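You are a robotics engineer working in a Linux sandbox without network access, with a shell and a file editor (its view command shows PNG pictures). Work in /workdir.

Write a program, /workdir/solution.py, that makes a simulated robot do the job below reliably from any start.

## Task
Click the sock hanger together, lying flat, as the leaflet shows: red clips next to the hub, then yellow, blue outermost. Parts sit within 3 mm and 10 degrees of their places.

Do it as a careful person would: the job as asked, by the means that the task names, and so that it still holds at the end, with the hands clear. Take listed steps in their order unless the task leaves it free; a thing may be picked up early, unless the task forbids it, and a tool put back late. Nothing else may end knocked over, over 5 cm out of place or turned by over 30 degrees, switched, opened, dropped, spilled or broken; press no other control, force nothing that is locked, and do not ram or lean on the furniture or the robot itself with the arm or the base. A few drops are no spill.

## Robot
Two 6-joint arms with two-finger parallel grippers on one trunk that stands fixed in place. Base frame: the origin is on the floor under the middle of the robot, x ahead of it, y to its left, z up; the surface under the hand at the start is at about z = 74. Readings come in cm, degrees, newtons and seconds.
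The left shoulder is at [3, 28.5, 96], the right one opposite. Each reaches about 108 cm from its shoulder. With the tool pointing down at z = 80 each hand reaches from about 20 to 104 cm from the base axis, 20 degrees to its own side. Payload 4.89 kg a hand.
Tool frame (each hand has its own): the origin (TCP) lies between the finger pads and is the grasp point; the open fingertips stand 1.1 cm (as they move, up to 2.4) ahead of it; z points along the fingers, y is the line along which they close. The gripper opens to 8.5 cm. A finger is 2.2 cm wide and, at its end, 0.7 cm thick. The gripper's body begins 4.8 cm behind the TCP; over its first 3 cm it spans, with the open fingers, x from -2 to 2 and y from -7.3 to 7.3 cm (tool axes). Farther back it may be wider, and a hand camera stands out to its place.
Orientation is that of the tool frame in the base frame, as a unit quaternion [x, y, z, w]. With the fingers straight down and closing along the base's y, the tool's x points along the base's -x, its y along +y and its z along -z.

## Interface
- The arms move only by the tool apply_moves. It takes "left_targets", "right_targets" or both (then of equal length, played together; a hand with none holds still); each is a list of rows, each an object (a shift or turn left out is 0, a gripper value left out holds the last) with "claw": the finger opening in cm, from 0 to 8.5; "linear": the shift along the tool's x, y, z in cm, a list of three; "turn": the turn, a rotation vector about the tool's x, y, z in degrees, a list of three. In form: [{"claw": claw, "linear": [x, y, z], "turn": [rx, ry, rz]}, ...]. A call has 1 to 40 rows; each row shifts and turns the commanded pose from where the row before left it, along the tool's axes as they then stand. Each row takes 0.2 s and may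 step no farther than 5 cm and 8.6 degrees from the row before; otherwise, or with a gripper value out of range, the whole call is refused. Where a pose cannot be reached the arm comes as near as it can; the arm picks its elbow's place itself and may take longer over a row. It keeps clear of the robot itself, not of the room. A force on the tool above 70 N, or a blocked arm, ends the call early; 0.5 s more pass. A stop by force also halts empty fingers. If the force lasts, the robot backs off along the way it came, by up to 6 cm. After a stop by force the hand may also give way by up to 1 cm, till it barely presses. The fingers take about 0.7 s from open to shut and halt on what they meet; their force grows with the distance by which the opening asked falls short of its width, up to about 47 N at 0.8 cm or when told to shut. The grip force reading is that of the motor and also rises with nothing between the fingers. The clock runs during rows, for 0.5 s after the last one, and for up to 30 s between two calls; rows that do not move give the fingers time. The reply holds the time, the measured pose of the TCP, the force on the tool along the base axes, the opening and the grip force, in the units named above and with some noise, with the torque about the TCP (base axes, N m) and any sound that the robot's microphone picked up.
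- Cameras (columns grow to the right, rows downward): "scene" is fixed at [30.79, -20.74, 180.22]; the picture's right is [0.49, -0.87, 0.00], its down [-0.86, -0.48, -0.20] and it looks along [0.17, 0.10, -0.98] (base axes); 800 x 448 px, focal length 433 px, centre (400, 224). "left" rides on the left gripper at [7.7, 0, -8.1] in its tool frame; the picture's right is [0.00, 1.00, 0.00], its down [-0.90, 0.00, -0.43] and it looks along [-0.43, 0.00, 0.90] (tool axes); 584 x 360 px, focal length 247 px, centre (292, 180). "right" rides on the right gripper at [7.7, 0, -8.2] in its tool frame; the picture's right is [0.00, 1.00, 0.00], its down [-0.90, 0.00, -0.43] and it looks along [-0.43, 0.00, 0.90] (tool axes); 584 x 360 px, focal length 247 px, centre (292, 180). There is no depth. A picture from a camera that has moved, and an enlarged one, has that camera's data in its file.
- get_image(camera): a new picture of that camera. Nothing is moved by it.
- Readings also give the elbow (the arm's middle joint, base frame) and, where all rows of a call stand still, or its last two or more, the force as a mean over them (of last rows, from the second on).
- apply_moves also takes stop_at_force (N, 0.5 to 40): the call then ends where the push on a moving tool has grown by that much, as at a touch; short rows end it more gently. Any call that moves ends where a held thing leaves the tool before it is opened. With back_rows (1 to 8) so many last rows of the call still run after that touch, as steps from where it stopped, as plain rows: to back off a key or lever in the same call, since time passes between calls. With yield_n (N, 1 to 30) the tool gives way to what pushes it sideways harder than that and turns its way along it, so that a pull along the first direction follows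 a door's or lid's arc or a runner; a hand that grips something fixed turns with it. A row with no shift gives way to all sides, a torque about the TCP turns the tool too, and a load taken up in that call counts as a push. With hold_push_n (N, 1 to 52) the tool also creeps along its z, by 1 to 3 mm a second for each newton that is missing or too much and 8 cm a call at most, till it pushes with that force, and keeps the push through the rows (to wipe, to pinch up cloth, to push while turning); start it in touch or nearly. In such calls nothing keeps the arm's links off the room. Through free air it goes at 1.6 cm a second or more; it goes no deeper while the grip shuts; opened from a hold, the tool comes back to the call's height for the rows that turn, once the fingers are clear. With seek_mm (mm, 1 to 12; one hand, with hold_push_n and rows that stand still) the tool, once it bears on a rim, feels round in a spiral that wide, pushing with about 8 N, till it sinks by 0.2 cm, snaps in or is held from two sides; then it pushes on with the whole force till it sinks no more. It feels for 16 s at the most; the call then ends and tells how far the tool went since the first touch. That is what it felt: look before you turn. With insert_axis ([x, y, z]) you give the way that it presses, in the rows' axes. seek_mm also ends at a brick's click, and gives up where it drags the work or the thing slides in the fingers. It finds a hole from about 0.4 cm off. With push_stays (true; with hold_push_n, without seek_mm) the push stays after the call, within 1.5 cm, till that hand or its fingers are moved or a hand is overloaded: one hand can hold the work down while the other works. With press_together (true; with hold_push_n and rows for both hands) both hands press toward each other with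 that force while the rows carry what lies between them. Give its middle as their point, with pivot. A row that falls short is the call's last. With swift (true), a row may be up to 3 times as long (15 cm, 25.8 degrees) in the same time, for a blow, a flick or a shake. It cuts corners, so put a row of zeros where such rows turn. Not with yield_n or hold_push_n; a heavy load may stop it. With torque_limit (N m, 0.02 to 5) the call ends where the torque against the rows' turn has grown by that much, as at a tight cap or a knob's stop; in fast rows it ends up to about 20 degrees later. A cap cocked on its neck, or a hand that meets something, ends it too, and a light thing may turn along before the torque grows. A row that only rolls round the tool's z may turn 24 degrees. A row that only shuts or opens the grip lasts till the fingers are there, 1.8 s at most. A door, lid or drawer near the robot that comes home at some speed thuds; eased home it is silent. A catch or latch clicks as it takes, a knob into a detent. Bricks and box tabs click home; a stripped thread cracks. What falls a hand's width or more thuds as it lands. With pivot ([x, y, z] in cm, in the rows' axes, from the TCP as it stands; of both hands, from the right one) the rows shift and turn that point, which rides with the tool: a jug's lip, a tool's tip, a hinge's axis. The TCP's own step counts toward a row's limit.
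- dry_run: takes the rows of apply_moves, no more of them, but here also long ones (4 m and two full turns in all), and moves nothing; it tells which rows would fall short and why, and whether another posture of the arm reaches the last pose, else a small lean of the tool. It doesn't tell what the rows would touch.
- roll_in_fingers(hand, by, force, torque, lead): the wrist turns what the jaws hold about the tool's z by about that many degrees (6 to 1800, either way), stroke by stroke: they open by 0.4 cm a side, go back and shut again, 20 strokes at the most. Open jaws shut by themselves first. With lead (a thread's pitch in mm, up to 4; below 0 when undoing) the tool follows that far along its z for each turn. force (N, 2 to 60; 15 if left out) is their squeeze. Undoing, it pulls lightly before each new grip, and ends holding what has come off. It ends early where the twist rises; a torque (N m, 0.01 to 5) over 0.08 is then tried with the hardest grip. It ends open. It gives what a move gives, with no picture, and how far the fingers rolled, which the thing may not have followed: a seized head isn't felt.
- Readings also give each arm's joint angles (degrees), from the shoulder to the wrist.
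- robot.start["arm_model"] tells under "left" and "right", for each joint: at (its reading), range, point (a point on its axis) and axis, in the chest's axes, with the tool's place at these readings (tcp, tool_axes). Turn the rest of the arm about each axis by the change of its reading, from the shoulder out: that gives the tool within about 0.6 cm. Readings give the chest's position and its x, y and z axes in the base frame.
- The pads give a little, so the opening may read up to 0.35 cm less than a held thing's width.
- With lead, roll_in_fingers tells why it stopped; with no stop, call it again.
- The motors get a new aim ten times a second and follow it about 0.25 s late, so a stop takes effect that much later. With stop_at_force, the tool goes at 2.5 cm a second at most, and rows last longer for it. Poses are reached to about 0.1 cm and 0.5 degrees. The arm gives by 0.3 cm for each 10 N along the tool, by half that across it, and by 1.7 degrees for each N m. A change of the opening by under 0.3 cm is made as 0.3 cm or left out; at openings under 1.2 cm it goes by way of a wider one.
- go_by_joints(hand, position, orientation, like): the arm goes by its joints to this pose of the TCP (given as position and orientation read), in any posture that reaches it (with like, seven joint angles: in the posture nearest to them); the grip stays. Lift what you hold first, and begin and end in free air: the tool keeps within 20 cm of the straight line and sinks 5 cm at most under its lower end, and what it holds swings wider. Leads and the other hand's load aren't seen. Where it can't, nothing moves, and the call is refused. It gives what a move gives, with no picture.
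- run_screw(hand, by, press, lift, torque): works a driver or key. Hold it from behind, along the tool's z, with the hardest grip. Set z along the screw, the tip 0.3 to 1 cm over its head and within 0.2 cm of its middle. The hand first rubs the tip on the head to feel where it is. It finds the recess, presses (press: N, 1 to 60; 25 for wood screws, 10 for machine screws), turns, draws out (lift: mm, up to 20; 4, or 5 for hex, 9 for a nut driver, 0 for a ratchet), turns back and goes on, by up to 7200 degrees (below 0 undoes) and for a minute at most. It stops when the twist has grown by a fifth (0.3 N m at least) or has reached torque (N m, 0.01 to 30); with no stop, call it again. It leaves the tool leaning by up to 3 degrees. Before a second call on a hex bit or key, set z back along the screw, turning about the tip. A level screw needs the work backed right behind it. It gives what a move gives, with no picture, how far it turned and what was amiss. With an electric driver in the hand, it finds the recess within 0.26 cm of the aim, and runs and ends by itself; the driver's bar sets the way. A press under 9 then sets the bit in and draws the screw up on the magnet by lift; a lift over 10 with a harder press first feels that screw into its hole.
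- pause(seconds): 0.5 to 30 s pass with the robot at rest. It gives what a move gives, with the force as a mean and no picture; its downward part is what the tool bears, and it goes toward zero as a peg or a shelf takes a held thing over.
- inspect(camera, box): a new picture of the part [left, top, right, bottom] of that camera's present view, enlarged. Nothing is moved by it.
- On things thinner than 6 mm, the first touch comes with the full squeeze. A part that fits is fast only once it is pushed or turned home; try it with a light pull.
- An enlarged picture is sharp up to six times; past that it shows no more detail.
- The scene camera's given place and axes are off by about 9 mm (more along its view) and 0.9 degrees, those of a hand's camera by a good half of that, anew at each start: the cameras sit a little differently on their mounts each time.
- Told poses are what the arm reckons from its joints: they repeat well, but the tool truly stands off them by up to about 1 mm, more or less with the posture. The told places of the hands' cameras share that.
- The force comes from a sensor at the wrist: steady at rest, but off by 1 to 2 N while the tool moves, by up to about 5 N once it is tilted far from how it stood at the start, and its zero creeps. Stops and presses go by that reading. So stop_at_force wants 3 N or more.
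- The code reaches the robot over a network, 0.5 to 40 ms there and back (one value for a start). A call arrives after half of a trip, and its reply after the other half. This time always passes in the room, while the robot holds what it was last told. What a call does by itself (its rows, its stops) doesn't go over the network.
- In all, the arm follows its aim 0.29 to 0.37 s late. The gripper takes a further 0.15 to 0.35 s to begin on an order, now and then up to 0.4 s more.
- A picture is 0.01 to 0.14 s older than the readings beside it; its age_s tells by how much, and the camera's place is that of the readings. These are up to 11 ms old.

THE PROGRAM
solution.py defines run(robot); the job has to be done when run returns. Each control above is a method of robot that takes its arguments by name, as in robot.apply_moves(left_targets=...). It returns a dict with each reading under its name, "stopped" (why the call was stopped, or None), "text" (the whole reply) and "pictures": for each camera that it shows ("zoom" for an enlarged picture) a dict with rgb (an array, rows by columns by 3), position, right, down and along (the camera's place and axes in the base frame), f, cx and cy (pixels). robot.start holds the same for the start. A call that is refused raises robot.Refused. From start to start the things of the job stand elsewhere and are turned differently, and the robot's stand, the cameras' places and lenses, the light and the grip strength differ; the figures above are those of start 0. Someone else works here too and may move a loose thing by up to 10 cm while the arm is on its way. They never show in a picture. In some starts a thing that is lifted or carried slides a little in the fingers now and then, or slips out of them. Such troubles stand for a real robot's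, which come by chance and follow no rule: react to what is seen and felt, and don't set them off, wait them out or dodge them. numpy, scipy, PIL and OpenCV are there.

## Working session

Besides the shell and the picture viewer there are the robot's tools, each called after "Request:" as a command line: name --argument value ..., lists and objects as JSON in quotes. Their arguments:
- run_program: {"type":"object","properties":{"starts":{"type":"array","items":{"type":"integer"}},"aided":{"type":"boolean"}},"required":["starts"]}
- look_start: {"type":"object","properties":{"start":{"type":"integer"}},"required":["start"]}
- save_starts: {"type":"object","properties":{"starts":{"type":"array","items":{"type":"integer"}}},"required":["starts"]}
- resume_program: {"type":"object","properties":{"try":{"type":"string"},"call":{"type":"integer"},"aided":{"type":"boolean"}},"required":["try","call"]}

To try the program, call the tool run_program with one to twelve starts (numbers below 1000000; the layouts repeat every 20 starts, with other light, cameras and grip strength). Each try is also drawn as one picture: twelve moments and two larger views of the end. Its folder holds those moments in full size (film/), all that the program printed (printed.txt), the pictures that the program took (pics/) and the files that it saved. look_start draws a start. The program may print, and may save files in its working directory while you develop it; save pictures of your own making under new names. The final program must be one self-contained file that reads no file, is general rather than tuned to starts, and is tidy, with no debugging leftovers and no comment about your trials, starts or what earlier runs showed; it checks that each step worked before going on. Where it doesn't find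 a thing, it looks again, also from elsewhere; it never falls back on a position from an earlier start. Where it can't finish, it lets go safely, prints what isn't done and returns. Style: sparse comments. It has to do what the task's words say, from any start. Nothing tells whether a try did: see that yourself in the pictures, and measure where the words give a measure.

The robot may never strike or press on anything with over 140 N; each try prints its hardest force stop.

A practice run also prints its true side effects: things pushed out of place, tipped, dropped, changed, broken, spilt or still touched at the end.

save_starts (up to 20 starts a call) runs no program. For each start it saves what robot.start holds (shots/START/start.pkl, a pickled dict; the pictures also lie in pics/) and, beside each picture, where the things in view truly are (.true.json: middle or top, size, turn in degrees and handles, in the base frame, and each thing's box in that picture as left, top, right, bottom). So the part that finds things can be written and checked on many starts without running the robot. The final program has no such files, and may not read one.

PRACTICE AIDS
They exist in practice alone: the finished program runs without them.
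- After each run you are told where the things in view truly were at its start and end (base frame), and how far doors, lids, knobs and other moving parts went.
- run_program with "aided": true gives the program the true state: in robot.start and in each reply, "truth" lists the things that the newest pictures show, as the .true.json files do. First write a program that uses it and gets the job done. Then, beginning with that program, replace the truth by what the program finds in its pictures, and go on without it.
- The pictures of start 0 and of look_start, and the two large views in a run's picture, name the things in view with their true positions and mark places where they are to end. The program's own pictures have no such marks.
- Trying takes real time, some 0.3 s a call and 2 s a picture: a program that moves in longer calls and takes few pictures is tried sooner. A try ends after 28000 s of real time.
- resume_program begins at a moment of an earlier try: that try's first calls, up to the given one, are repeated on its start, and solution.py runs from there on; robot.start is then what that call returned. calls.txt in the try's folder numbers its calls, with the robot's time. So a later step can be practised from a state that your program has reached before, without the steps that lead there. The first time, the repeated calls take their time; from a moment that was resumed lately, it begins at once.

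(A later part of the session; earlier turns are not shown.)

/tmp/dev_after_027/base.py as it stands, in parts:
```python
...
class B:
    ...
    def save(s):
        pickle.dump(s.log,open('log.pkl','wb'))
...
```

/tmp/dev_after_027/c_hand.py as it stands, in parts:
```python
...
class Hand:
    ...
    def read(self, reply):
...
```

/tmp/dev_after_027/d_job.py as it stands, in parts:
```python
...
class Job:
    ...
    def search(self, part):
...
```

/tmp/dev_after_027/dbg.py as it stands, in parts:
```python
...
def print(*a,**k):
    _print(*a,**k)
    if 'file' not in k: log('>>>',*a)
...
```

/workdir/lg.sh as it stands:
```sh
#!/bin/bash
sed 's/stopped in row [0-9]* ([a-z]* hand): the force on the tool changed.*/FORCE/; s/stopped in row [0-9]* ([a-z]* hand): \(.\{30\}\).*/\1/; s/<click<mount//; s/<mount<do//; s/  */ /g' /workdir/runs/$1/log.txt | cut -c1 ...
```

```bash
cd /workdir && cp /tmp/solution_final_v2.py solution.py && cmp solution.py runs/030_start510/solution.py && echo restored; grep -l "passed i" runs/0*/log.txt | while read f; do d=$(basename $(dirname $f)); echo "== $d"; W=170 ./lg.sh $d | grep -B2 -A1 "passed i"; done | tail -n 60
```

```text
restored
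== 014_start22
 t507 r move<pick<click [ 44.15 -11.61 79.97] yaw 19 miss [ 0.06 -0.05 -0.09] F [-0.3 -0.1 -0.2] w 2.6 
 t509 r feel<pick<click [ 44.03 -11.68 78.13] yaw 19 miss [ 0.01 -0.03 -0.04] F [-0.4 -0.1 0. ] w 2.6 
 t511 r grip<pick<click [ 44. -11.64 78.23] yaw 19 miss [-0.02 0.01 0.06] F [-1.1 -0.3 1.2] w 0.0 the force on the tool passed i
 ov247 pick held clip score 0.87 n 54 moved [-0.11 0.28 -0.19 | -1.5 -0.5 3.9]
== 014_start27
 t566 l move<pick<click [43.1 14.32 80.23] yaw -6 miss [0.01 0.02 0.06] F [0. 0. 0.3] w 3.2 
 t568 l feel<pick<click [43.63 14.33 78.42] yaw -6 miss [-0. 0.03 0.07] F [-0.9 -0.4 0.3] w 3.2 
 t570 l grip<pick<click [43.67 14.35 78.49] yaw -7 miss [0.04 0.05 0.14] F [-0.4 -0.3 -0.1] w 0.0 the force on the tool passed i
 ov226 pick held clip score 0.38 n 29 moved [-0.27 1.32 -0.22 | -26.8 0.5 2.5]
--
 t596 l move<pick<click [43.48 12.98 80.09] yaw 3 miss [-0.01 -0.01 -0.06] F [-0.5 -0.2 0.5] w 3.24 
 t598 l feel<pick<click [43.95 12.88 78.31] yaw 3 miss [-0.01 -0.03 -0. ] F [-0.8 0. 0.2] w 3.24 
 t600 l grip<pick<click [43.95 12.88 78.3 ] yaw 3 miss [-0.01 -0.03 -0.01] F [-0.9 0.2 0.4] w 0.0 the force on the tool passed i
 ov255 pick held clip score 0.00 n 0 moved [-0.01 1.83 -2.40 | -30.0 -0.2 -0.0]
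== 019_start114
 t95 l press [63.64 3.11 76.82] yaw -55 miss [ 0.06 -0.02 1.57] F [-3.7 3.1 34.7] w 2.2 
 t96 l press [63.64 3.13 76.81] yaw -55 miss [0.06 0. 1.81] F [-7.5 4. 40.2] w 2.2 
 t97 l press [63.73 3.15 76.83] yaw -55 miss [0.15 0.02 2.08] F [-0.2 -0.4 5. ] w 2.2 the force on the tool passed i
 t99 l let_go [63.71 3.17 76.83] yaw -55 miss [-0.02 0.02 0. ] F [-0.1 -0.4 -0.1] w 3.21 ['heard: snap']
== 024_start24
 t844 r press [62.4 22.48 78.03] yaw 3 miss [0.13 0.09 2.25] F [-3.7 -5.3 40.3] w 0.0 
 t845 r press [62.41 22.52 78.03] yaw 3 miss [0.14 0.13 2.5 ] F [-5. -6.2 45.6] w 0.0 
 t846 r press [62.53 22.53 77.69] yaw 3 miss [0.26 0.14 2.41] F [0.4 1. 3. ] w 0.0 the force on the tool passed i
 t848 r move [62.19 22.36 82.6 ] yaw 3 miss [-0.04 -0. -0.07] F [ 0.1 0.4 -1.6] w 0.0 
== 026_start1
 t873 r press<click<click [ 70.37 -14.14 77.76] yaw 27 miss [0. 0. 1.23] F [-7.3 -3.7 26.3] w 0.0 
 t874 r press<click<click [ 70.37 -14.14 77.75] yaw 27 miss [0. 0. 1.47] F [-9.2 -4.5 33.3] w 0.0 
 t875 r press<click<click [ 70.47 -14.14 77.6 ] yaw 27 miss [0.1 0. 1.57] F [ 0.3 -0.7 4.6] w 0.0 the force on the tool passed i
 t877 r move<click<click [ 70.41 -14.16 82.46] yaw 27 miss [ 0. -0.03 -0.1 ] F [ 0.9 -0.4 0.4] w 0.0 
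```

```bash
cd /workdir && cat > dev/t_sink.py <<'E'
import re,glob,numpy as np,collections
seqs=[]
for f in sorted(glob.glob('runs/0*/log.txt')):
    run=f.split('/')[1]
    if int(run[:3])<12: continue
    L=open(f).read().split('\n'); cur=None; kind='?'; lastz=None
    for i,l in enumerate(L):
        m=re.search(r'held (.*?) score',l)
        if m: kind=m.group(1)
        m=re.match(r'\s+t(\d+) (\w) (\S+) \[(.*?)\] yaw \S+ miss \[(.*?)\] F \[(.*?)\] w (\S+)(.*)',l)
        if not m: continue
        z=float(m.group(4).split()[2]); F=float(m.group(6).split()[2]); snap='snap' in m.group(8); stop='passed i' in m.group(8)
        if m.group(3).startswith('press'):
            if cur is None: cur=dict(run=run,t=m.group(1),kind=kind,w=float(m.group(7)),z0=lastz,steps=[],after=False); seqs.append(cur)
            cur['steps'].append((round(lastz-z,2),F,snap,stop))
        elif cur is not None:
            cur['after']=snap; cur=None
        lastz=z
print(len(seqs))
c=collections.Counter()
for s in seqs:
    st=s['steps']; got=any(x[2] for x in st)
    early=[k for k,x in enumerate(st) if x[0]>=0.075 and not x[2] and x[1]>8]
    c[(s['kind'],s['w']>0.1,'snap' if got else 'after' if s['after'] else 'none',bool(early))]+=1
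    if early or not got: print(s['run'],s['t'],s['kind'],s['w'],' '.join('%.2f/%.0f%s%s'%(a,b,'S'*c_,'!'*d) for a,b,c_,d in st),'AFTER' if s['after'] else '')
for k in sorted(c): print(k,c[k])
F=[s['steps'][-1][1] for s in seqs if any(x[2] for x in s['steps'])]
print('force at snap',np.percentile(F,[0,10,50,90,99,100]))
E
python3 dev/t_sink.py | cut -c1-190 | tail -n 90
```

```text
018_start116 156 left arm 2.21 0.01/5 0.01/12 
018_start15 139 left arm 2.2 0.01/5 0.02/11 
018_start4 82 right arm 2.21 0.01/5 0.02/11 
018_start4 113 left arm 2.21 0.01/5 0.02/12 
018_start43 86 right arm 2.21 0.00/5 0.01/12 
018_start43 120 left arm 2.21 0.01/6 0.01/12 
019_start114 90 right arm 2.2 0.02/5 0.02/12 0.04/16 0.00/20 0.01/26 0.10/31 -0.01/35 0.01/40 -0.02/5! AFTER
022_start334 385 clip 1.8 0.01/6 0.01/10 0.11/13 0.00/19 0.00/23 0.00/29S 
024_start15 651 clip 0.0 0.00/5 0.01/12 0.00/16 0.01/23 0.00/28 0.01/34 0.00/39 0.00/45 0.03/50 0.00/56 
024_start24 816 clip 1.79 0.00/4 0.00/10 0.00/13 0.00/20 0.02/22 0.00/28 0.00/31 0.03/37 0.00/41 0.04/45 0.07/48 0.04/52 0.07/54 
024_start24 837 clip 0.0 0.00/6 0.01/10 0.00/14 0.01/20 -0.03/23 0.00/28 0.00/32 0.00/36 0.01/40 0.00/46 0.34/3! 
024_start402 271 hook 2.28 0.09/10 0.01/14 0.01/22 0.02/27 0.11/31S 
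025_start24 628 clip 0.0 0.01/9 0.01/13 0.00/18 0.01/24 0.00/28 0.01/36 0.00/40 0.00/47 0.01/52 0.02/58 
026_start1 532 clip 0.0 0.01/7 0.00/11 0.01/15 0.00/21 0.01/25 0.00/32 0.00/36 0.01/43 -0.01/47 0.01/53 
026_start12 352 clip 0.0 0.01/4 0.00/10 0.01/14 0.01/20 0.00/24 0.00/31 0.01/35 0.00/41 0.01/46 0.00/52 
026_start12 398 clip 0.0 0.01/7 0.00/11 0.01/16 0.00/22 0.01/26 0.01/34 0.00/38 0.01/44 0.00/49 0.00/56 
026_start12 434 clip 0.0 0.01/6 0.00/11 0.01/16 0.01/22 0.00/27 0.00/34 0.03/37 0.01/44 0.00/48 0.01/56 
026_start12 511 clip 0.0 0.01/7 0.00/11 0.01/16 0.00/23 0.01/27 0.00/34 0.01/38 0.01/45 0.00/49 0.00/56 
026_start12 548 clip 0.0 0.00/7 0.00/11 0.01/16 0.00/23 0.01/28 0.00/34 0.01/39 0.00/45 0.01/50 0.00/56 
026_start12 583 clip 0.0 0.00/7 0.01/11 0.00/16 0.01/22 0.01/26 0.00/33 0.00/38 0.01/45 0.00/49 0.01/56 
026_start12 620 clip 0.0 0.01/8 0.01/11 0.00/16 0.01/22 0.00/28 0.00/33 0.01/38 0.00/44 0.01/49 0.00/56 
026_start12 656 clip 0.0 0.01/7 0.00/11 0.01/15 0.00/22 0.01/26 0.00/33 0.01/37 0.00/44 0.01/48 0.00/55 
026_start12 692 clip 0.0 0.01/7 0.00/11 0.01/16 0.00/22 0.01/27 0.00/33 0.01/37 0.00/44 0.01/48 0.00/55 
026_start12 800 clip 0.0 0.01/7 0.00/11 0.01/16 0.00/23 0.00/27 0.01/34 0.00/38 0.01/45 0.00/50 0.02/52 0.00/56 
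026_start12 837 clip 0.0 0.01/5 0.00/12 0.01/16 0.00/23 0.01/28 0.00/34 0.00/39 0.01/46 0.00/50 0.01/57 
026_start12 873 clip 0.0 0.00/7 0.01/11 0.00/16 0.00/23 0.01/27 0.00/34 0.01/38 0.00/45 0.01/50 0.00/57 
026_start12 910 clip 0.0 0.01/7 0.00/12 0.01/15 0.00/23 0.00/28 0.01/34 0.00/38 0.01/46 0.00/50 0.00/57 
026_start12 946 clip 0.0 0.01/7 0.00/12 0.01/16 0.00/23 0.00/27 0.01/34 0.00/39 0.01/46 0.00/50 0.01/57 
026_start12 982 clip 0.0 0.01/6 0.00/11 0.00/16 0.01/22 0.00/27 0.01/34 0.00/39 0.01/45 0.01/50 0.00/56 
026_start12 1018 clip 0.0 0.00/7 0.01/10 0.00/15 0.01/22 0.00/27 0.00/34 0.01/38 0.00/45 0.01/49 0.00/56 
026_start12 1054 clip 0.0 0.00/4 0.01/11 0.00/16 0.01/22 0.00/27 0.01/34 0.00/38 0.01/45 0.00/50 0.01/56 
026_start12 1184 clip 0.0 0.01/5 0.00/13 0.01/18 0.00/26 0.01/31 0.00/39 0.01/44 0.00/52 0.01/57 
026_start12 1219 clip 0.0 0.00/5 0.01/12 0.00/18 0.01/26 0.00/31 0.01/38 0.00/44 0.01/51 0.00/56 
026_start12 1254 clip 0.0 0.01/8 0.00/13 0.00/18 0.01/26 0.00/31 0.01/38 0.00/44 0.01/51 0.00/56 
026_start12 1289 clip 0.0 0.01/8 0.00/13 0.01/18 0.00/26 0.01/31 0.00/38 0.01/44 0.00/51 0.01/56 
026_start12 1323 clip 0.0 0.01/8 0.00/13 0.01/18 0.00/26 0.01/31 0.00/38 0.01/44 0.00/52 0.01/57 
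026_start12 1393 clip 0.0 0.01/5 0.00/10 0.00/16 0.00/19 0.01/23 0.00/28 0.00/32 0.01/37 0.00/41 0.01/46 0.00/50 0.00/56 
026_start12 1441 clip 0.0 0.00/7 0.01/11 0.00/15 0.00/21 0.01/25 0.00/31 0.01/35 0.00/42 0.01/46 0.00/52 
026_start12 1477 clip 0.0 0.00/7 0.00/11 0.01/15 -0.01/22 0.00/26 0.01/32 0.00/36 0.00/42 0.01/47 0.01/48 0.00/52 
026_start12 1528 clip 0.0 0.00/7 0.00/11 0.01/15 0.00/21 0.01/26 0.00/32 0.01/35 0.00/42 0.00/46 0.01/52 
026_start12 1564 clip 0.0 0.01/7 0.00/11 0.00/15 0.01/21 0.00/26 0.01/31 0.00/35 0.00/41 0.01/46 0.00/52 
026_start12 1614 clip 0.0 0.01/7 0.00/11 0.00/15 0.01/21 0.00/26 0.01/32 0.00/36 0.00/42 0.03/46 0.00/52 0.01/56 
026_start12 1665 clip 0.0 0.01/8 0.00/11 0.01/15 0.00/22 0.00/25 0.01/31 0.00/36 0.01/42 0.00/46 0.01/52 
026_start12 1701 clip 0.0 0.01/7 0.00/12 0.01/16 0.00/22 0.00/26 0.01/32 0.00/36 0.01/43 0.00/47 0.00/53 
026_start12 1783 clip 0.0 0.00/8 0.01/12 0.00/16 0.01/22 0.00/26 0.00/33 0.01/37 0.00/43 0.00/48 0.01/54 
026_start12 1834 clip 0.0 0.01/7 0.00/11 0.00/15 0.01/22 0.00/26 0.01/32 0.00/36 0.01/42 0.00/46 0.00/53 
026_start12 1884 clip 0.0 0.01/7 0.00/11 0.00/16 0.01/22 0.00/26 0.01/32 0.00/37 0.00/43 0.01/47 0.00/53 
026_start12 1934 clip 0.0 0.00/7 0.00/11 0.00/18 0.01/22 0.00/26 0.01/32 0.00/36 0.00/42 0.00/47 0.00/52 
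026_start12 1985 clip 0.0 0.01/8 0.00/12 0.00/16 0.01/23 0.00/27 0.01/33 0.00/37 0.01/43 0.00/48 0.01/53 
026_start12 2035 clip 0.0 0.01/7 0.00/12 0.00/16 0.01/22 0.00/26 0.01/32 0.00/37 0.01/43 0.00/47 0.01/54 
026_start12 2071 clip 0.0 0.01/8 0.00/11 0.00/16 0.01/21 0.00/26 0.01/32 0.00/37 0.00/43 0.01/46 0.00/53 
026_start12 2122 clip 0.0 0.01/7 0.00/12 0.00/16 0.01/22 0.00/27 0.00/33 0.01/37 0.00/43 0.01/48 0.00/54 
026_start12 2202 clip 0.0 0.01/8 0.00/11 0.01/16 0.00/22 0.00/26 0.01/32 0.00/37 0.01/43 0.00/47 0.00/54 
026_start12 2238 clip 0.0 0.00/7 0.00/11 0.01/18 0.00/21 0.00/25 0.00/31 0.01/36 0.00/42 0.00/46 0.01/52 0.00/56 
026_start12 2275 clip 0.0 0.01/6 0.00/11 0.01/15 0.00/21 0.00/26 0.01/31 0.00/36 0.01/42 0.00/46 0.01/53 
026_start12 2312 clip 0.0 0.01/7 0.00/12 0.01/15 0.00/22 0.00/26 0.01/32 0.00/37 0.01/42 0.00/46 0.01/53 
026_start12 2348 clip 0.0 0.01/8 0.00/11 0.00/15 0.01/22 0.00/26 0.01/31 0.00/35 0.01/41 0.00/45 0.00/52 0.01/56 
026_start12 2385 clip 0.0 0.01/7 0.00/12 0.00/15 0.01/22 0.00/26 0.01/31 0.00/36 0.00/42 0.01/46 0.00/52 
026_start12 2421 clip 0.0 0.00/7 0.01/11 0.00/16 0.00/22 0.00/26 0.00/32 0.01/36 0.00/43 0.01/46 0.00/52 
026_start12 2457 clip 0.0 0.01/8 0.00/12 0.01/15 0.00/22 0.00/25 0.01/31 0.00/36 0.00/43 0.01/46 0.00/53 
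026_start12 2539 clip 0.0 0.00/7 0.01/11 0.00/16 0.00/22 0.00/26 0.01/32 0.00/37 0.01/42 0.00/47 0.00/52 
026_start12 2575 clip 0.0 0.01/7 0.00/11 0.01/15 0.00/21 0.01/25 0.00/32 0.00/36 0.01/42 0.00/46 0.00/52 
026_start12 2611 clip 0.0 0.01/7 0.00/11 0.01/17 0.00/22 0.00/25 0.01/32 0.00/36 0.01/42 0.00/46 0.01/52 
026_start12 2647 clip 0.0 0.00/7 0.00/11 0.01/15 0.00/21 0.00/25 0.00/31 0.01/35 0.00/42 0.00/45 0.01/52 0.00/56 
026_start12 2684 clip 0.0 0.00/7 0.01/11 0.00/15 0.00/22 0.00/25 0.01/32 0.00/36 0.01/42 0.00/46 0.02/52 0.01/55 
026_start12 2721 clip 0.0 0.00/7 0.01/11 0.00/16 0.00/22 0.01/26 0.00/32 0.01/35 0.00/42 0.00/46 0.01/52 0.00/56 
026_start12 2758 clip 0.0 0.01/6 0.01/11 0.00/15 0.00/21 0.00/25 0.01/31 0.00/35 0.01/41 0.00/46 0.00/52 0.01/56 
026_start13 602 clip 0.0 0.01/7 0.00/11 0.00/15 0.00/21 0.01/25 0.00/31 0.01/35 0.00/41 0.01/45 0.00/50 0.01/54 
026_start5 826 clip 0.0 0.02/7 0.00/11 0.00/16 0.01/22 0.01/27 0.00/34 0.00/38 0.01/45 0.00/49 0.02/56 
029_start508 290 hook 2.28 0.00/4 0.01/10 0.00/14 0.01/20 -0.01/24 0.07/28 0.01/32 0.00/38 0.00/42 0.00/48 0.00/52 AFTER
('clip', False, 'none', False) 65
('clip', False, 'snap', False) 27
('clip', True, 'none', False) 3
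('clip', True, 'snap', False) 464
('clip', True, 'snap', True) 2
('cover', True, 'snap', False) 89
('hook', False, 'snap', False) 10
('hook', True, 'after', False) 1
('hook', True, 'snap', False) 77
('hook', True, 'snap', True) 1
('left arm', False, 'snap', False) 10
('left arm', True, 'after', False) 1
('left arm', True, 'none', False) 7
('left arm', True, 'snap', False) 93
('left arm', True, 'snap', True) 1
('right arm', False, 'snap', False) 10
('right arm', True, 'after', True) 1
('right arm', True, 'none', False) 5
('right arm', True, 'snap', False) 95
force at snap [ 4.6   16.1   23.8   33.2   39.644 50.   ]
```

```bash
cd /workdir && cat > solution.py <<'E'
def run(robot):
    s = robot.start
    print(s['left_position'], s['left_wrist_force'], s['left_moment'], s['left_orientation'], [l for l in s['text'].splitlines() if l.startswith('heard')])
    r = robot.apply_moves(left_targets=[{'claw': 3.2}] * 2)
    print(r['left_position'], r['left_wrist_force'], r['stopped'], [l for l in r['text'].splitlines() if l.startswith('heard')])
E
W=150 ./lg.sh 029_start508 | grep -A16 "^ t28[5-9] .*feel<thread" | head -24;  python3 dev/t_sink.py | grep "AFTER\|S *$" | cut -c1-170
```

```text
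 t289 l feel<thread<click [63.65 -9.41 76.96] yaw 176 miss [ 0.01 -0.02 0.34] F [-0.5 -0.4 0.8] w 2.28 FORCE
 THREAD True above seat [0.03 -0.12 0.04 | -0.1 -0.2 0.1]
 t290 l press [63.65 -9.41 76.96] yaw 176 miss [0. 0. 0.25] F [-1.1 -0.1 4.2] w 2.28 
 t291 l press [63.69 -9.44 76.95] yaw 176 miss [ 0.04 -0.03 0.49] F [-2. 0.4 10.1] w 2.28 
 t292 l press [63.69 -9.45 76.95] yaw 176 miss [ 0.04 -0.04 0.74] F [-1.5 0.2 13.6] w 2.28 
 t293 l press [63.69 -9.46 76.94] yaw 176 miss [ 0.04 -0.05 0.98] F [-2.6 1.6 19.7] w 2.28 
 t294 l press [63.69 -9.47 76.95] yaw 176 miss [ 0.04 -0.06 1.24] F [-3.7 2.4 23.7] w 2.28 
 t295 l press [63.69 -9.47 76.88] yaw 176 miss [ 0.04 -0.06 1.42] F [-4.5 2.6 27.8] w 2.28 
 t296 l press [63.69 -9.47 76.87] yaw 176 miss [ 0.04 -0.06 1.66] F [-5.6 3.4 32.4] w 2.28 
 t297 l press [63.69 -9.47 76.87] yaw 176 miss [ 0.04 -0.06 1.91] F [-7.5 4.8 38.3] w 2.28 
 t298 l press [63.69 -9.47 76.87] yaw 176 miss [ 0.04 -0.06 2.16] F [-8.1 5.3 42.5] w 2.28 
 t298 l press [63.69 -9.47 76.87] yaw 176 miss [ 0.04 -0.06 2.41] F [-9.7 6.7 48.3] w 2.28 
 t299 l press [63.69 -9.47 76.87] yaw 176 miss [ 0.04 -0.06 2.66] F [-10.8 7.4 52.4] w 2.28 
 t302 l let_go [63.76 -9.45 76.88] yaw 176 miss [0.07 0.02 0.01] F [-0.4 -0.2 0.2] w 3.36 ['heard: snap']
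 t304 l move<let_go<click [63.64 -9.41 80.22] yaw 176 miss [-0.04 0.06 -2.65] F [-0.2 -0.4 -0.7] w 3.32 
 ov140 on_seat hook score 0.94 n 173 moved [0.09 -0.04 -0.06 | 0.1 -0.1 0.3] at [63.34 -9.38 73.89] yaw -94.4 tilt 0.1
 ov141 on_seat hub score 0.91 n 67 moved [0.07 0.01 0.00 | 0.0 0.1 -0.5] at [60.99 -9.17 73.96] yaw -95.3 tilt 0.1
012_start12 361 clip 1.8 0.00/5 0.02/11 0.01/16 0.09/19 0.00/24 0.00/32 0.00/36S 
012_start6 162 left arm 2.21 0.02/6 0.01/10 0.01/16 0.04/20 0.01/24 0.00/30 0.00/35 0.00/41 0.00/46 0.00/52 AFTER
016_start45 153 left arm 2.2 0.01/6 0.01/12 0.00/17 0.02/23 0.00/27 0.01/31 0.01/38 0.16/40 0.10/42S 
019_start114 90 right arm 2.2 0.02/5 0.02/12 0.04/16 0.00/20 0.01/26 0.10/31 -0.01/35 0.01/40 -0.02/5! AFTER
022_start334 385 clip 1.8 0.01/6 0.01/10 0.11/13 0.00/19 0.00/23 0.00/29S 
024_start402 271 hook 2.28 0.09/10 0.01/14 0.01/22 0.02/27 0.11/31S 
029_start508 290 hook 2.28 0.00/4 0.01/10 0.00/14 0.01/20 -0.01/24 0.07/28 0.01/32 0.00/38 0.00/42 0.00/48 0.00/52 AFTER
```

Request:
resume_program --try "030_start514" --call 119

```text
start 514: the program ran to its end; ended at 225 s after 1 calls; force stops 0; side effects: none; picture: runs/032_start514/film.png
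truly, at the start (base frame, cm): hanger hub middle [61.7, 6.0, 75.0], turned -82.0 degrees; left hanger arm middle [55.8, 40.7, 75.2], turned -6.0 degrees; right hanger arm middle [54.9, 35.3, 75.2], turned -6.0 degrees; hanger hook middle [60.4, 28.9, 75.2], turned -96.0 degrees; hub cover middle [47.0, 30.4, 75.0], turned -96.0 degrees; red sock clip middle [66.3, -22.3, 75.1], turned -85.0 degrees; yellow sock clip middle [54.3, -33.8, 75.1], turned -85.0 degrees; blue sock clip middle [53.8, -28.7, 75.1], turned -85.0 degrees; red sock clip middle [67.2, -32.7, 75.1], turned -85.0 degrees; yellow sock clip middle [53.3, -23.5, 75.1], turned -85.0 degrees; blue sock clip middle [66.7, -27.5, 75.1], turned -85.0 degrees; grey clip tray middle [59.1, -28.2, 74.5], turned -85.0 degrees; grey arm tray middle [55.0, 34.8, 74.5], turned -96.0 degrees; sock hanger leaflet middle [89.0, -0.8, 87.3], turned -91.0 degrees
truly, at the end (base frame, cm): hanger hub middle [61.9, 4.4, 75.1], turned -55.0 degrees; left hanger arm middle [55.8, 40.7, 75.2], turned -6.0 degrees; right hanger arm middle [67.1, -3.4, 74.8], turned -55.0 degrees; hanger hook middle [60.4, 28.9, 75.2], turned -96.0 degrees; hub cover middle [47.0, 30.4, 75.0], turned -96.0 degrees; red sock clip middle [66.3, -22.3, 75.1], turned -85.0 degrees; yellow sock clip middle [54.3, -33.8, 75.1], turned -85.0 degrees; blue sock clip middle [53.8, -28.7, 75.1], turned -85.0 degrees; red sock clip middle [67.2, -32.7, 75.1], turned -85.0 degrees; yellow sock clip middle [53.3, -23.5, 75.1], turned -85.0 degrees; blue sock clip middle [66.7, -27.5, 75.1], turned -85.0 degrees; sock hanger leaflet middle [89.0, -0.8, 87.3], turned -91.0 degrees; grey clip tray middle [59.1, -28.2, 74.5], turned -85.0 degrees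; grey arm tray middle [55.0, 34.8, 74.5], turned -96.0 degrees
[63.76, 1.74, 77.03] [-1.6, -0.2, 20.4] [0.02, 0.14, -0.02] [0.459, 0.888, -0.017, 0.033] []
[63.75, 1.74, 76.97] [0.2, -0.9, -0.1] None []
```

Request:
resume_program --try "030_start514" --call 120

```text
start 514: the program ran to its end; ended at 226 s after 1 calls; force stops 0; side effects: none; picture: runs/033_start514/film.png
truly, at the start (base frame, cm): hanger hub middle [61.7, 6.0, 75.0], turned -82.0 degrees; left hanger arm middle [55.8, 40.7, 75.2], turned -6.0 degrees; right hanger arm middle [54.9, 35.3, 75.2], turned -6.0 degrees; hanger hook middle [60.4, 28.9, 75.2], turned -96.0 degrees; hub cover middle [47.0, 30.4, 75.0], turned -96.0 degrees; red sock clip middle [66.3, -22.3, 75.1], turned -85.0 degrees; yellow sock clip middle [54.3, -33.8, 75.1], turned -85.0 degrees; blue sock clip middle [53.8, -28.7, 75.1], turned -85.0 degrees; red sock clip middle [67.2, -32.7, 75.1], turned -85.0 degrees; yellow sock clip middle [53.3, -23.5, 75.1], turned -85.0 degrees; blue sock clip middle [66.7, -27.5, 75.1], turned -85.0 degrees; grey clip tray middle [59.1, -28.2, 74.5], turned -85.0 degrees; grey arm tray middle [55.0, 34.8, 74.5], turned -96.0 degrees; sock hanger leaflet middle [89.0, -0.8, 87.3], turned -91.0 degrees
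truly, at the end (base frame, cm): hanger hub middle [61.9, 4.4, 75.1], turned -55.0 degrees; left hanger arm middle [55.8, 40.7, 75.2], turned -6.0 degrees; right hanger arm middle [67.1, -3.4, 74.8], turned -55.0 degrees; hub cover middle [47.0, 30.4, 75.0], turned -96.0 degrees; red sock clip middle [66.3, -22.3, 75.1], turned -85.0 degrees; yellow sock clip middle [54.3, -33.8, 75.1], turned -85.0 degrees; blue sock clip middle [53.8, -28.7, 75.1], turned -85.0 degrees; red sock clip middle [67.2, -32.7, 75.1], turned -85.0 degrees; yellow sock clip middle [53.3, -23.5, 75.1], turned -85.0 degrees; blue sock clip middle [66.7, -27.5, 75.1], turned -85.0 degrees; sock hanger leaflet middle [89.0, -0.8, 87.3], turned -91.0 degrees; grey clip tray middle [59.1, -28.2, 74.5], turned -85.0 degrees; grey arm tray middle [55.0, 34.8, 74.5], turned -96.0 degrees
[63.77, 1.74, 77.02] [-2.7, 0.3, 24.8] [0.03, 0.18, -0.03] [0.46, 0.887, -0.017, 0.033] []
[63.77, 1.75, 76.97] [0.4, -0.8, 0.3] None []
```

```bash
cd /workdir && cp /tmp/solution_final_v2.py solution.py && cmp solution.py runs/030_start510/solution.py && echo restored
```

```text
restored
```

```bash
cd /workdir && cmp solution.py runs/030_start510/solution.py && cmp solution.py runs/028_start500/solution.py && echo "solution.py is the tested build" && python3 - <<'E'
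import glob
from PIL import Image, ImageDraw
runs=sorted(glob.glob('runs/028_start*'))+sorted(glob.glob('runs/030_start*'))
W=Image.new('RGB',(4*480,5*300))
for k,r in enumerate(runs):
    im=Image.open(sorted(glob.glob(r+'/film/*'))[-1]).convert('RGB'); im.thumbnail((480,300))
    ImageDraw.Draw(im).text((4,4),r[-3:],fill=(255,0,0)); W.paste(im,((k%4)*480,(k//4)*300))
W.save('/tmp/ends.png'); print(sorted(glob.glob(runs[0]+'/film/*'))[-3:])
E
cat runs/028_start5*/printed.txt runs/030_start5*/printed.txt | sort | uniq -c | sort -rn
```

```text
solution.py is the tested build
['runs/028_start500/film/09_358s.png', 'runs/028_start500/film/10_445s.png', 'runs/028_start500/film/11_544s.png']
     20 The hanger is clicked together.
      2 Trying again: the fingers did not get the red clip of the left arm
      1 Trying again: the yellow clip of the right arm is not where it was
      1 Trying again: the yellow clip of the left arm is not where it was
      1 Trying again: the right arm slipped out
      1 Trying again: the red clip of the right arm slipped out
      1 Trying again: the red clip of the right arm had rolled over
      1 Trying again: the red clip of the left arm is to be taken by its eye
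      1 Trying again: the red clip of the left arm is not where it was
      1 Trying again: the red clip of the left arm did not click
      1 Trying again: the left arm slipped out
      1 Trying again: the hub is not where it was
      1 Trying again: the hook slipped out
      1 Trying again: the fingers did not get the cover
      1 Trying again: the cover is not where it was
      1 Trying again: the cover did not click
      1 Trying again: the blue clip of the right arm is not where it was
      1 Trying again: the blue clip of the left arm is not where it was
```

View /tmp/ends.png

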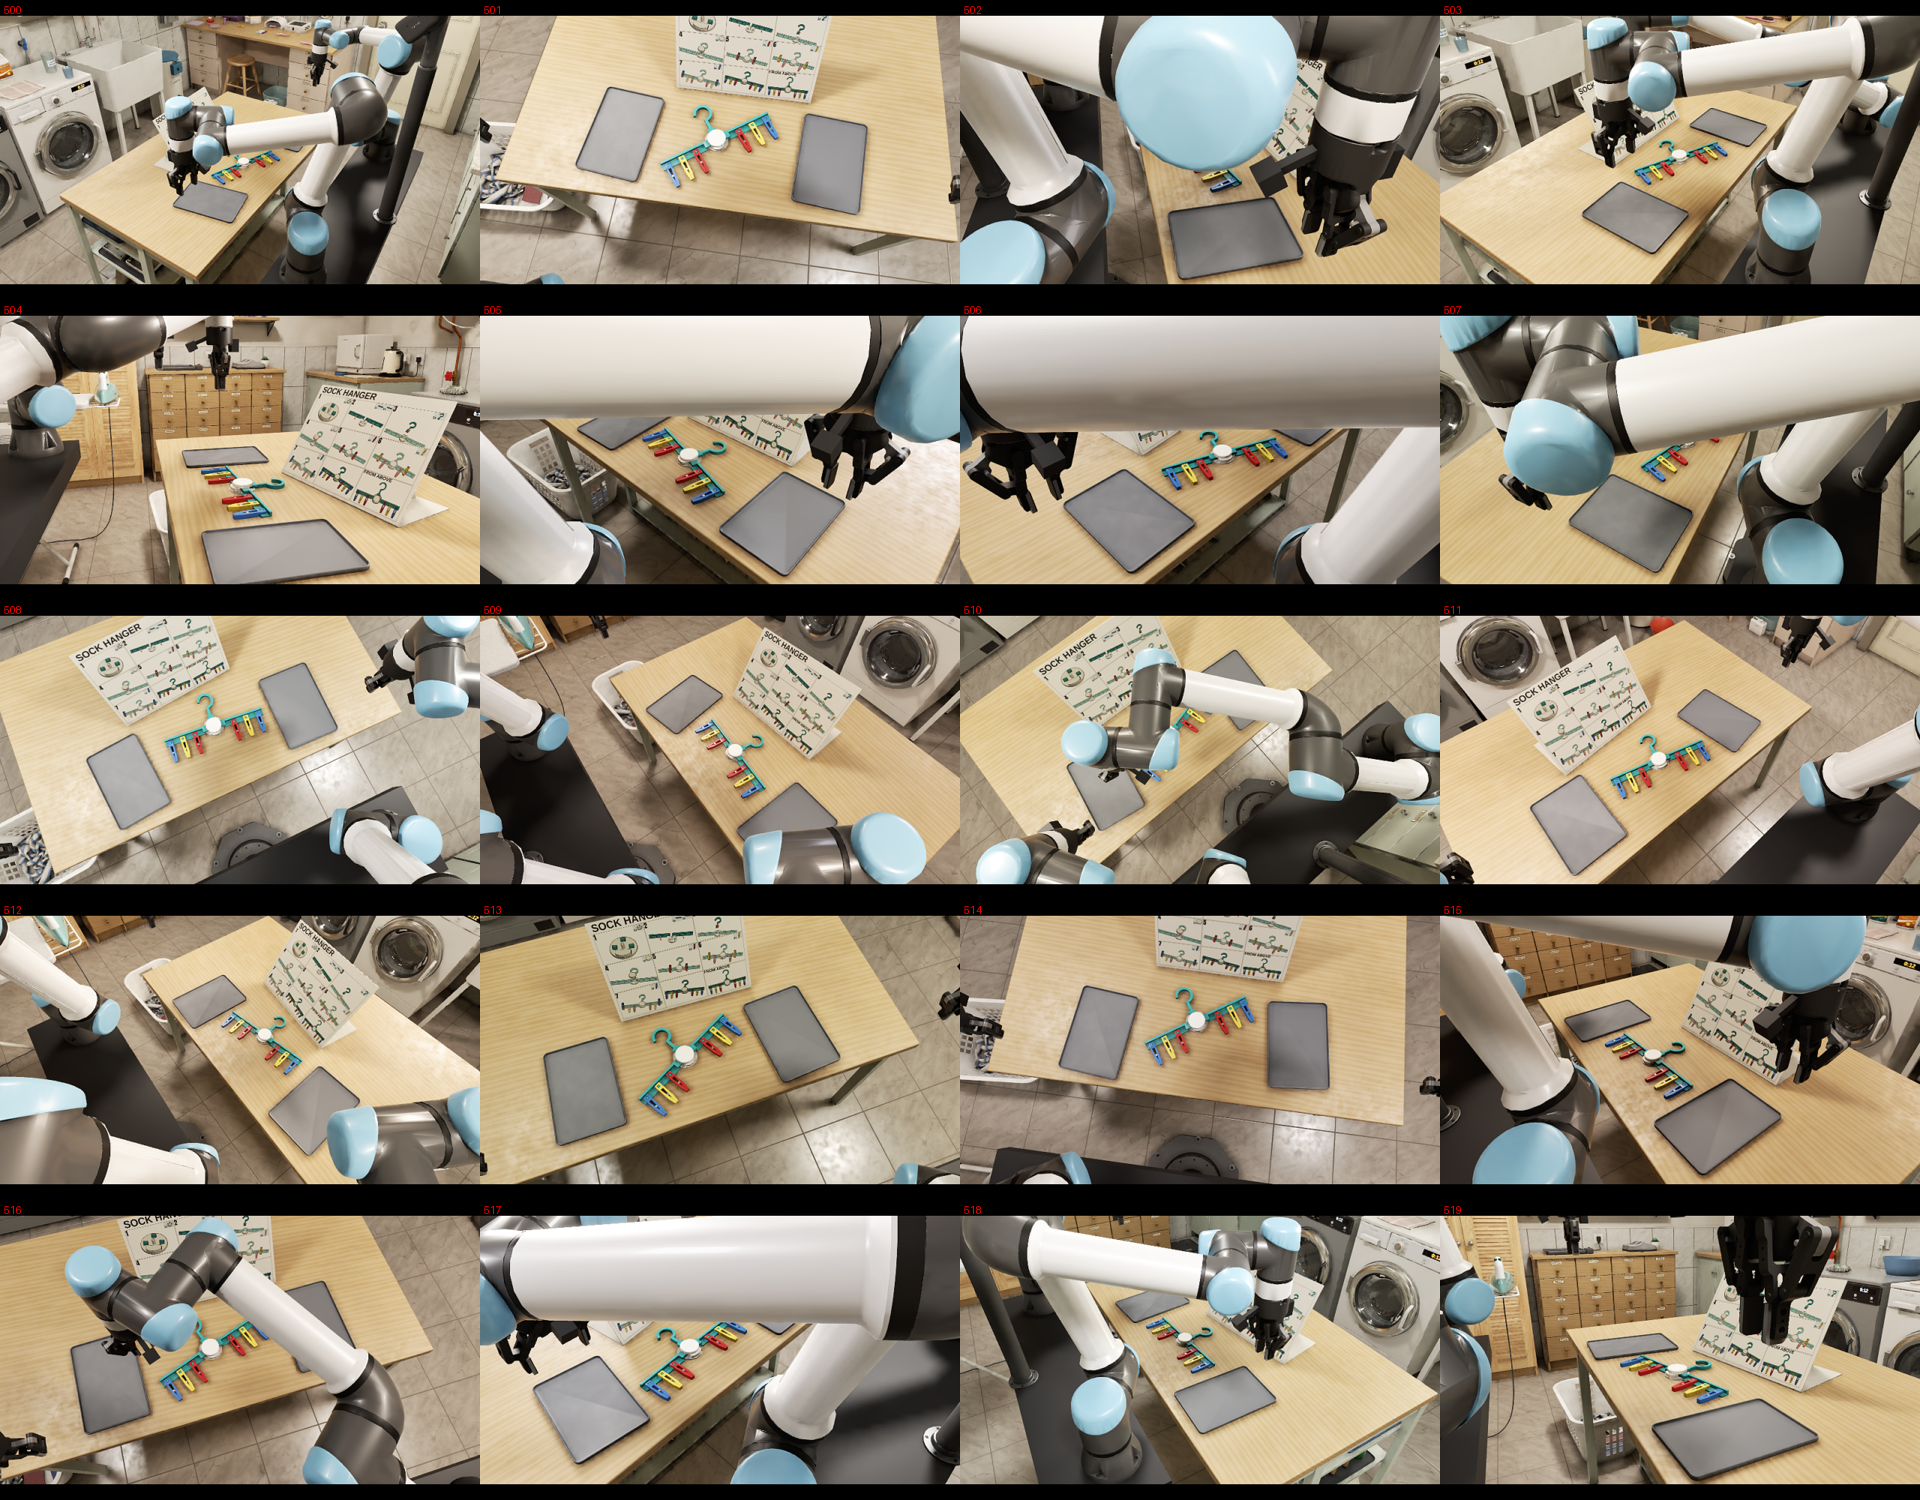

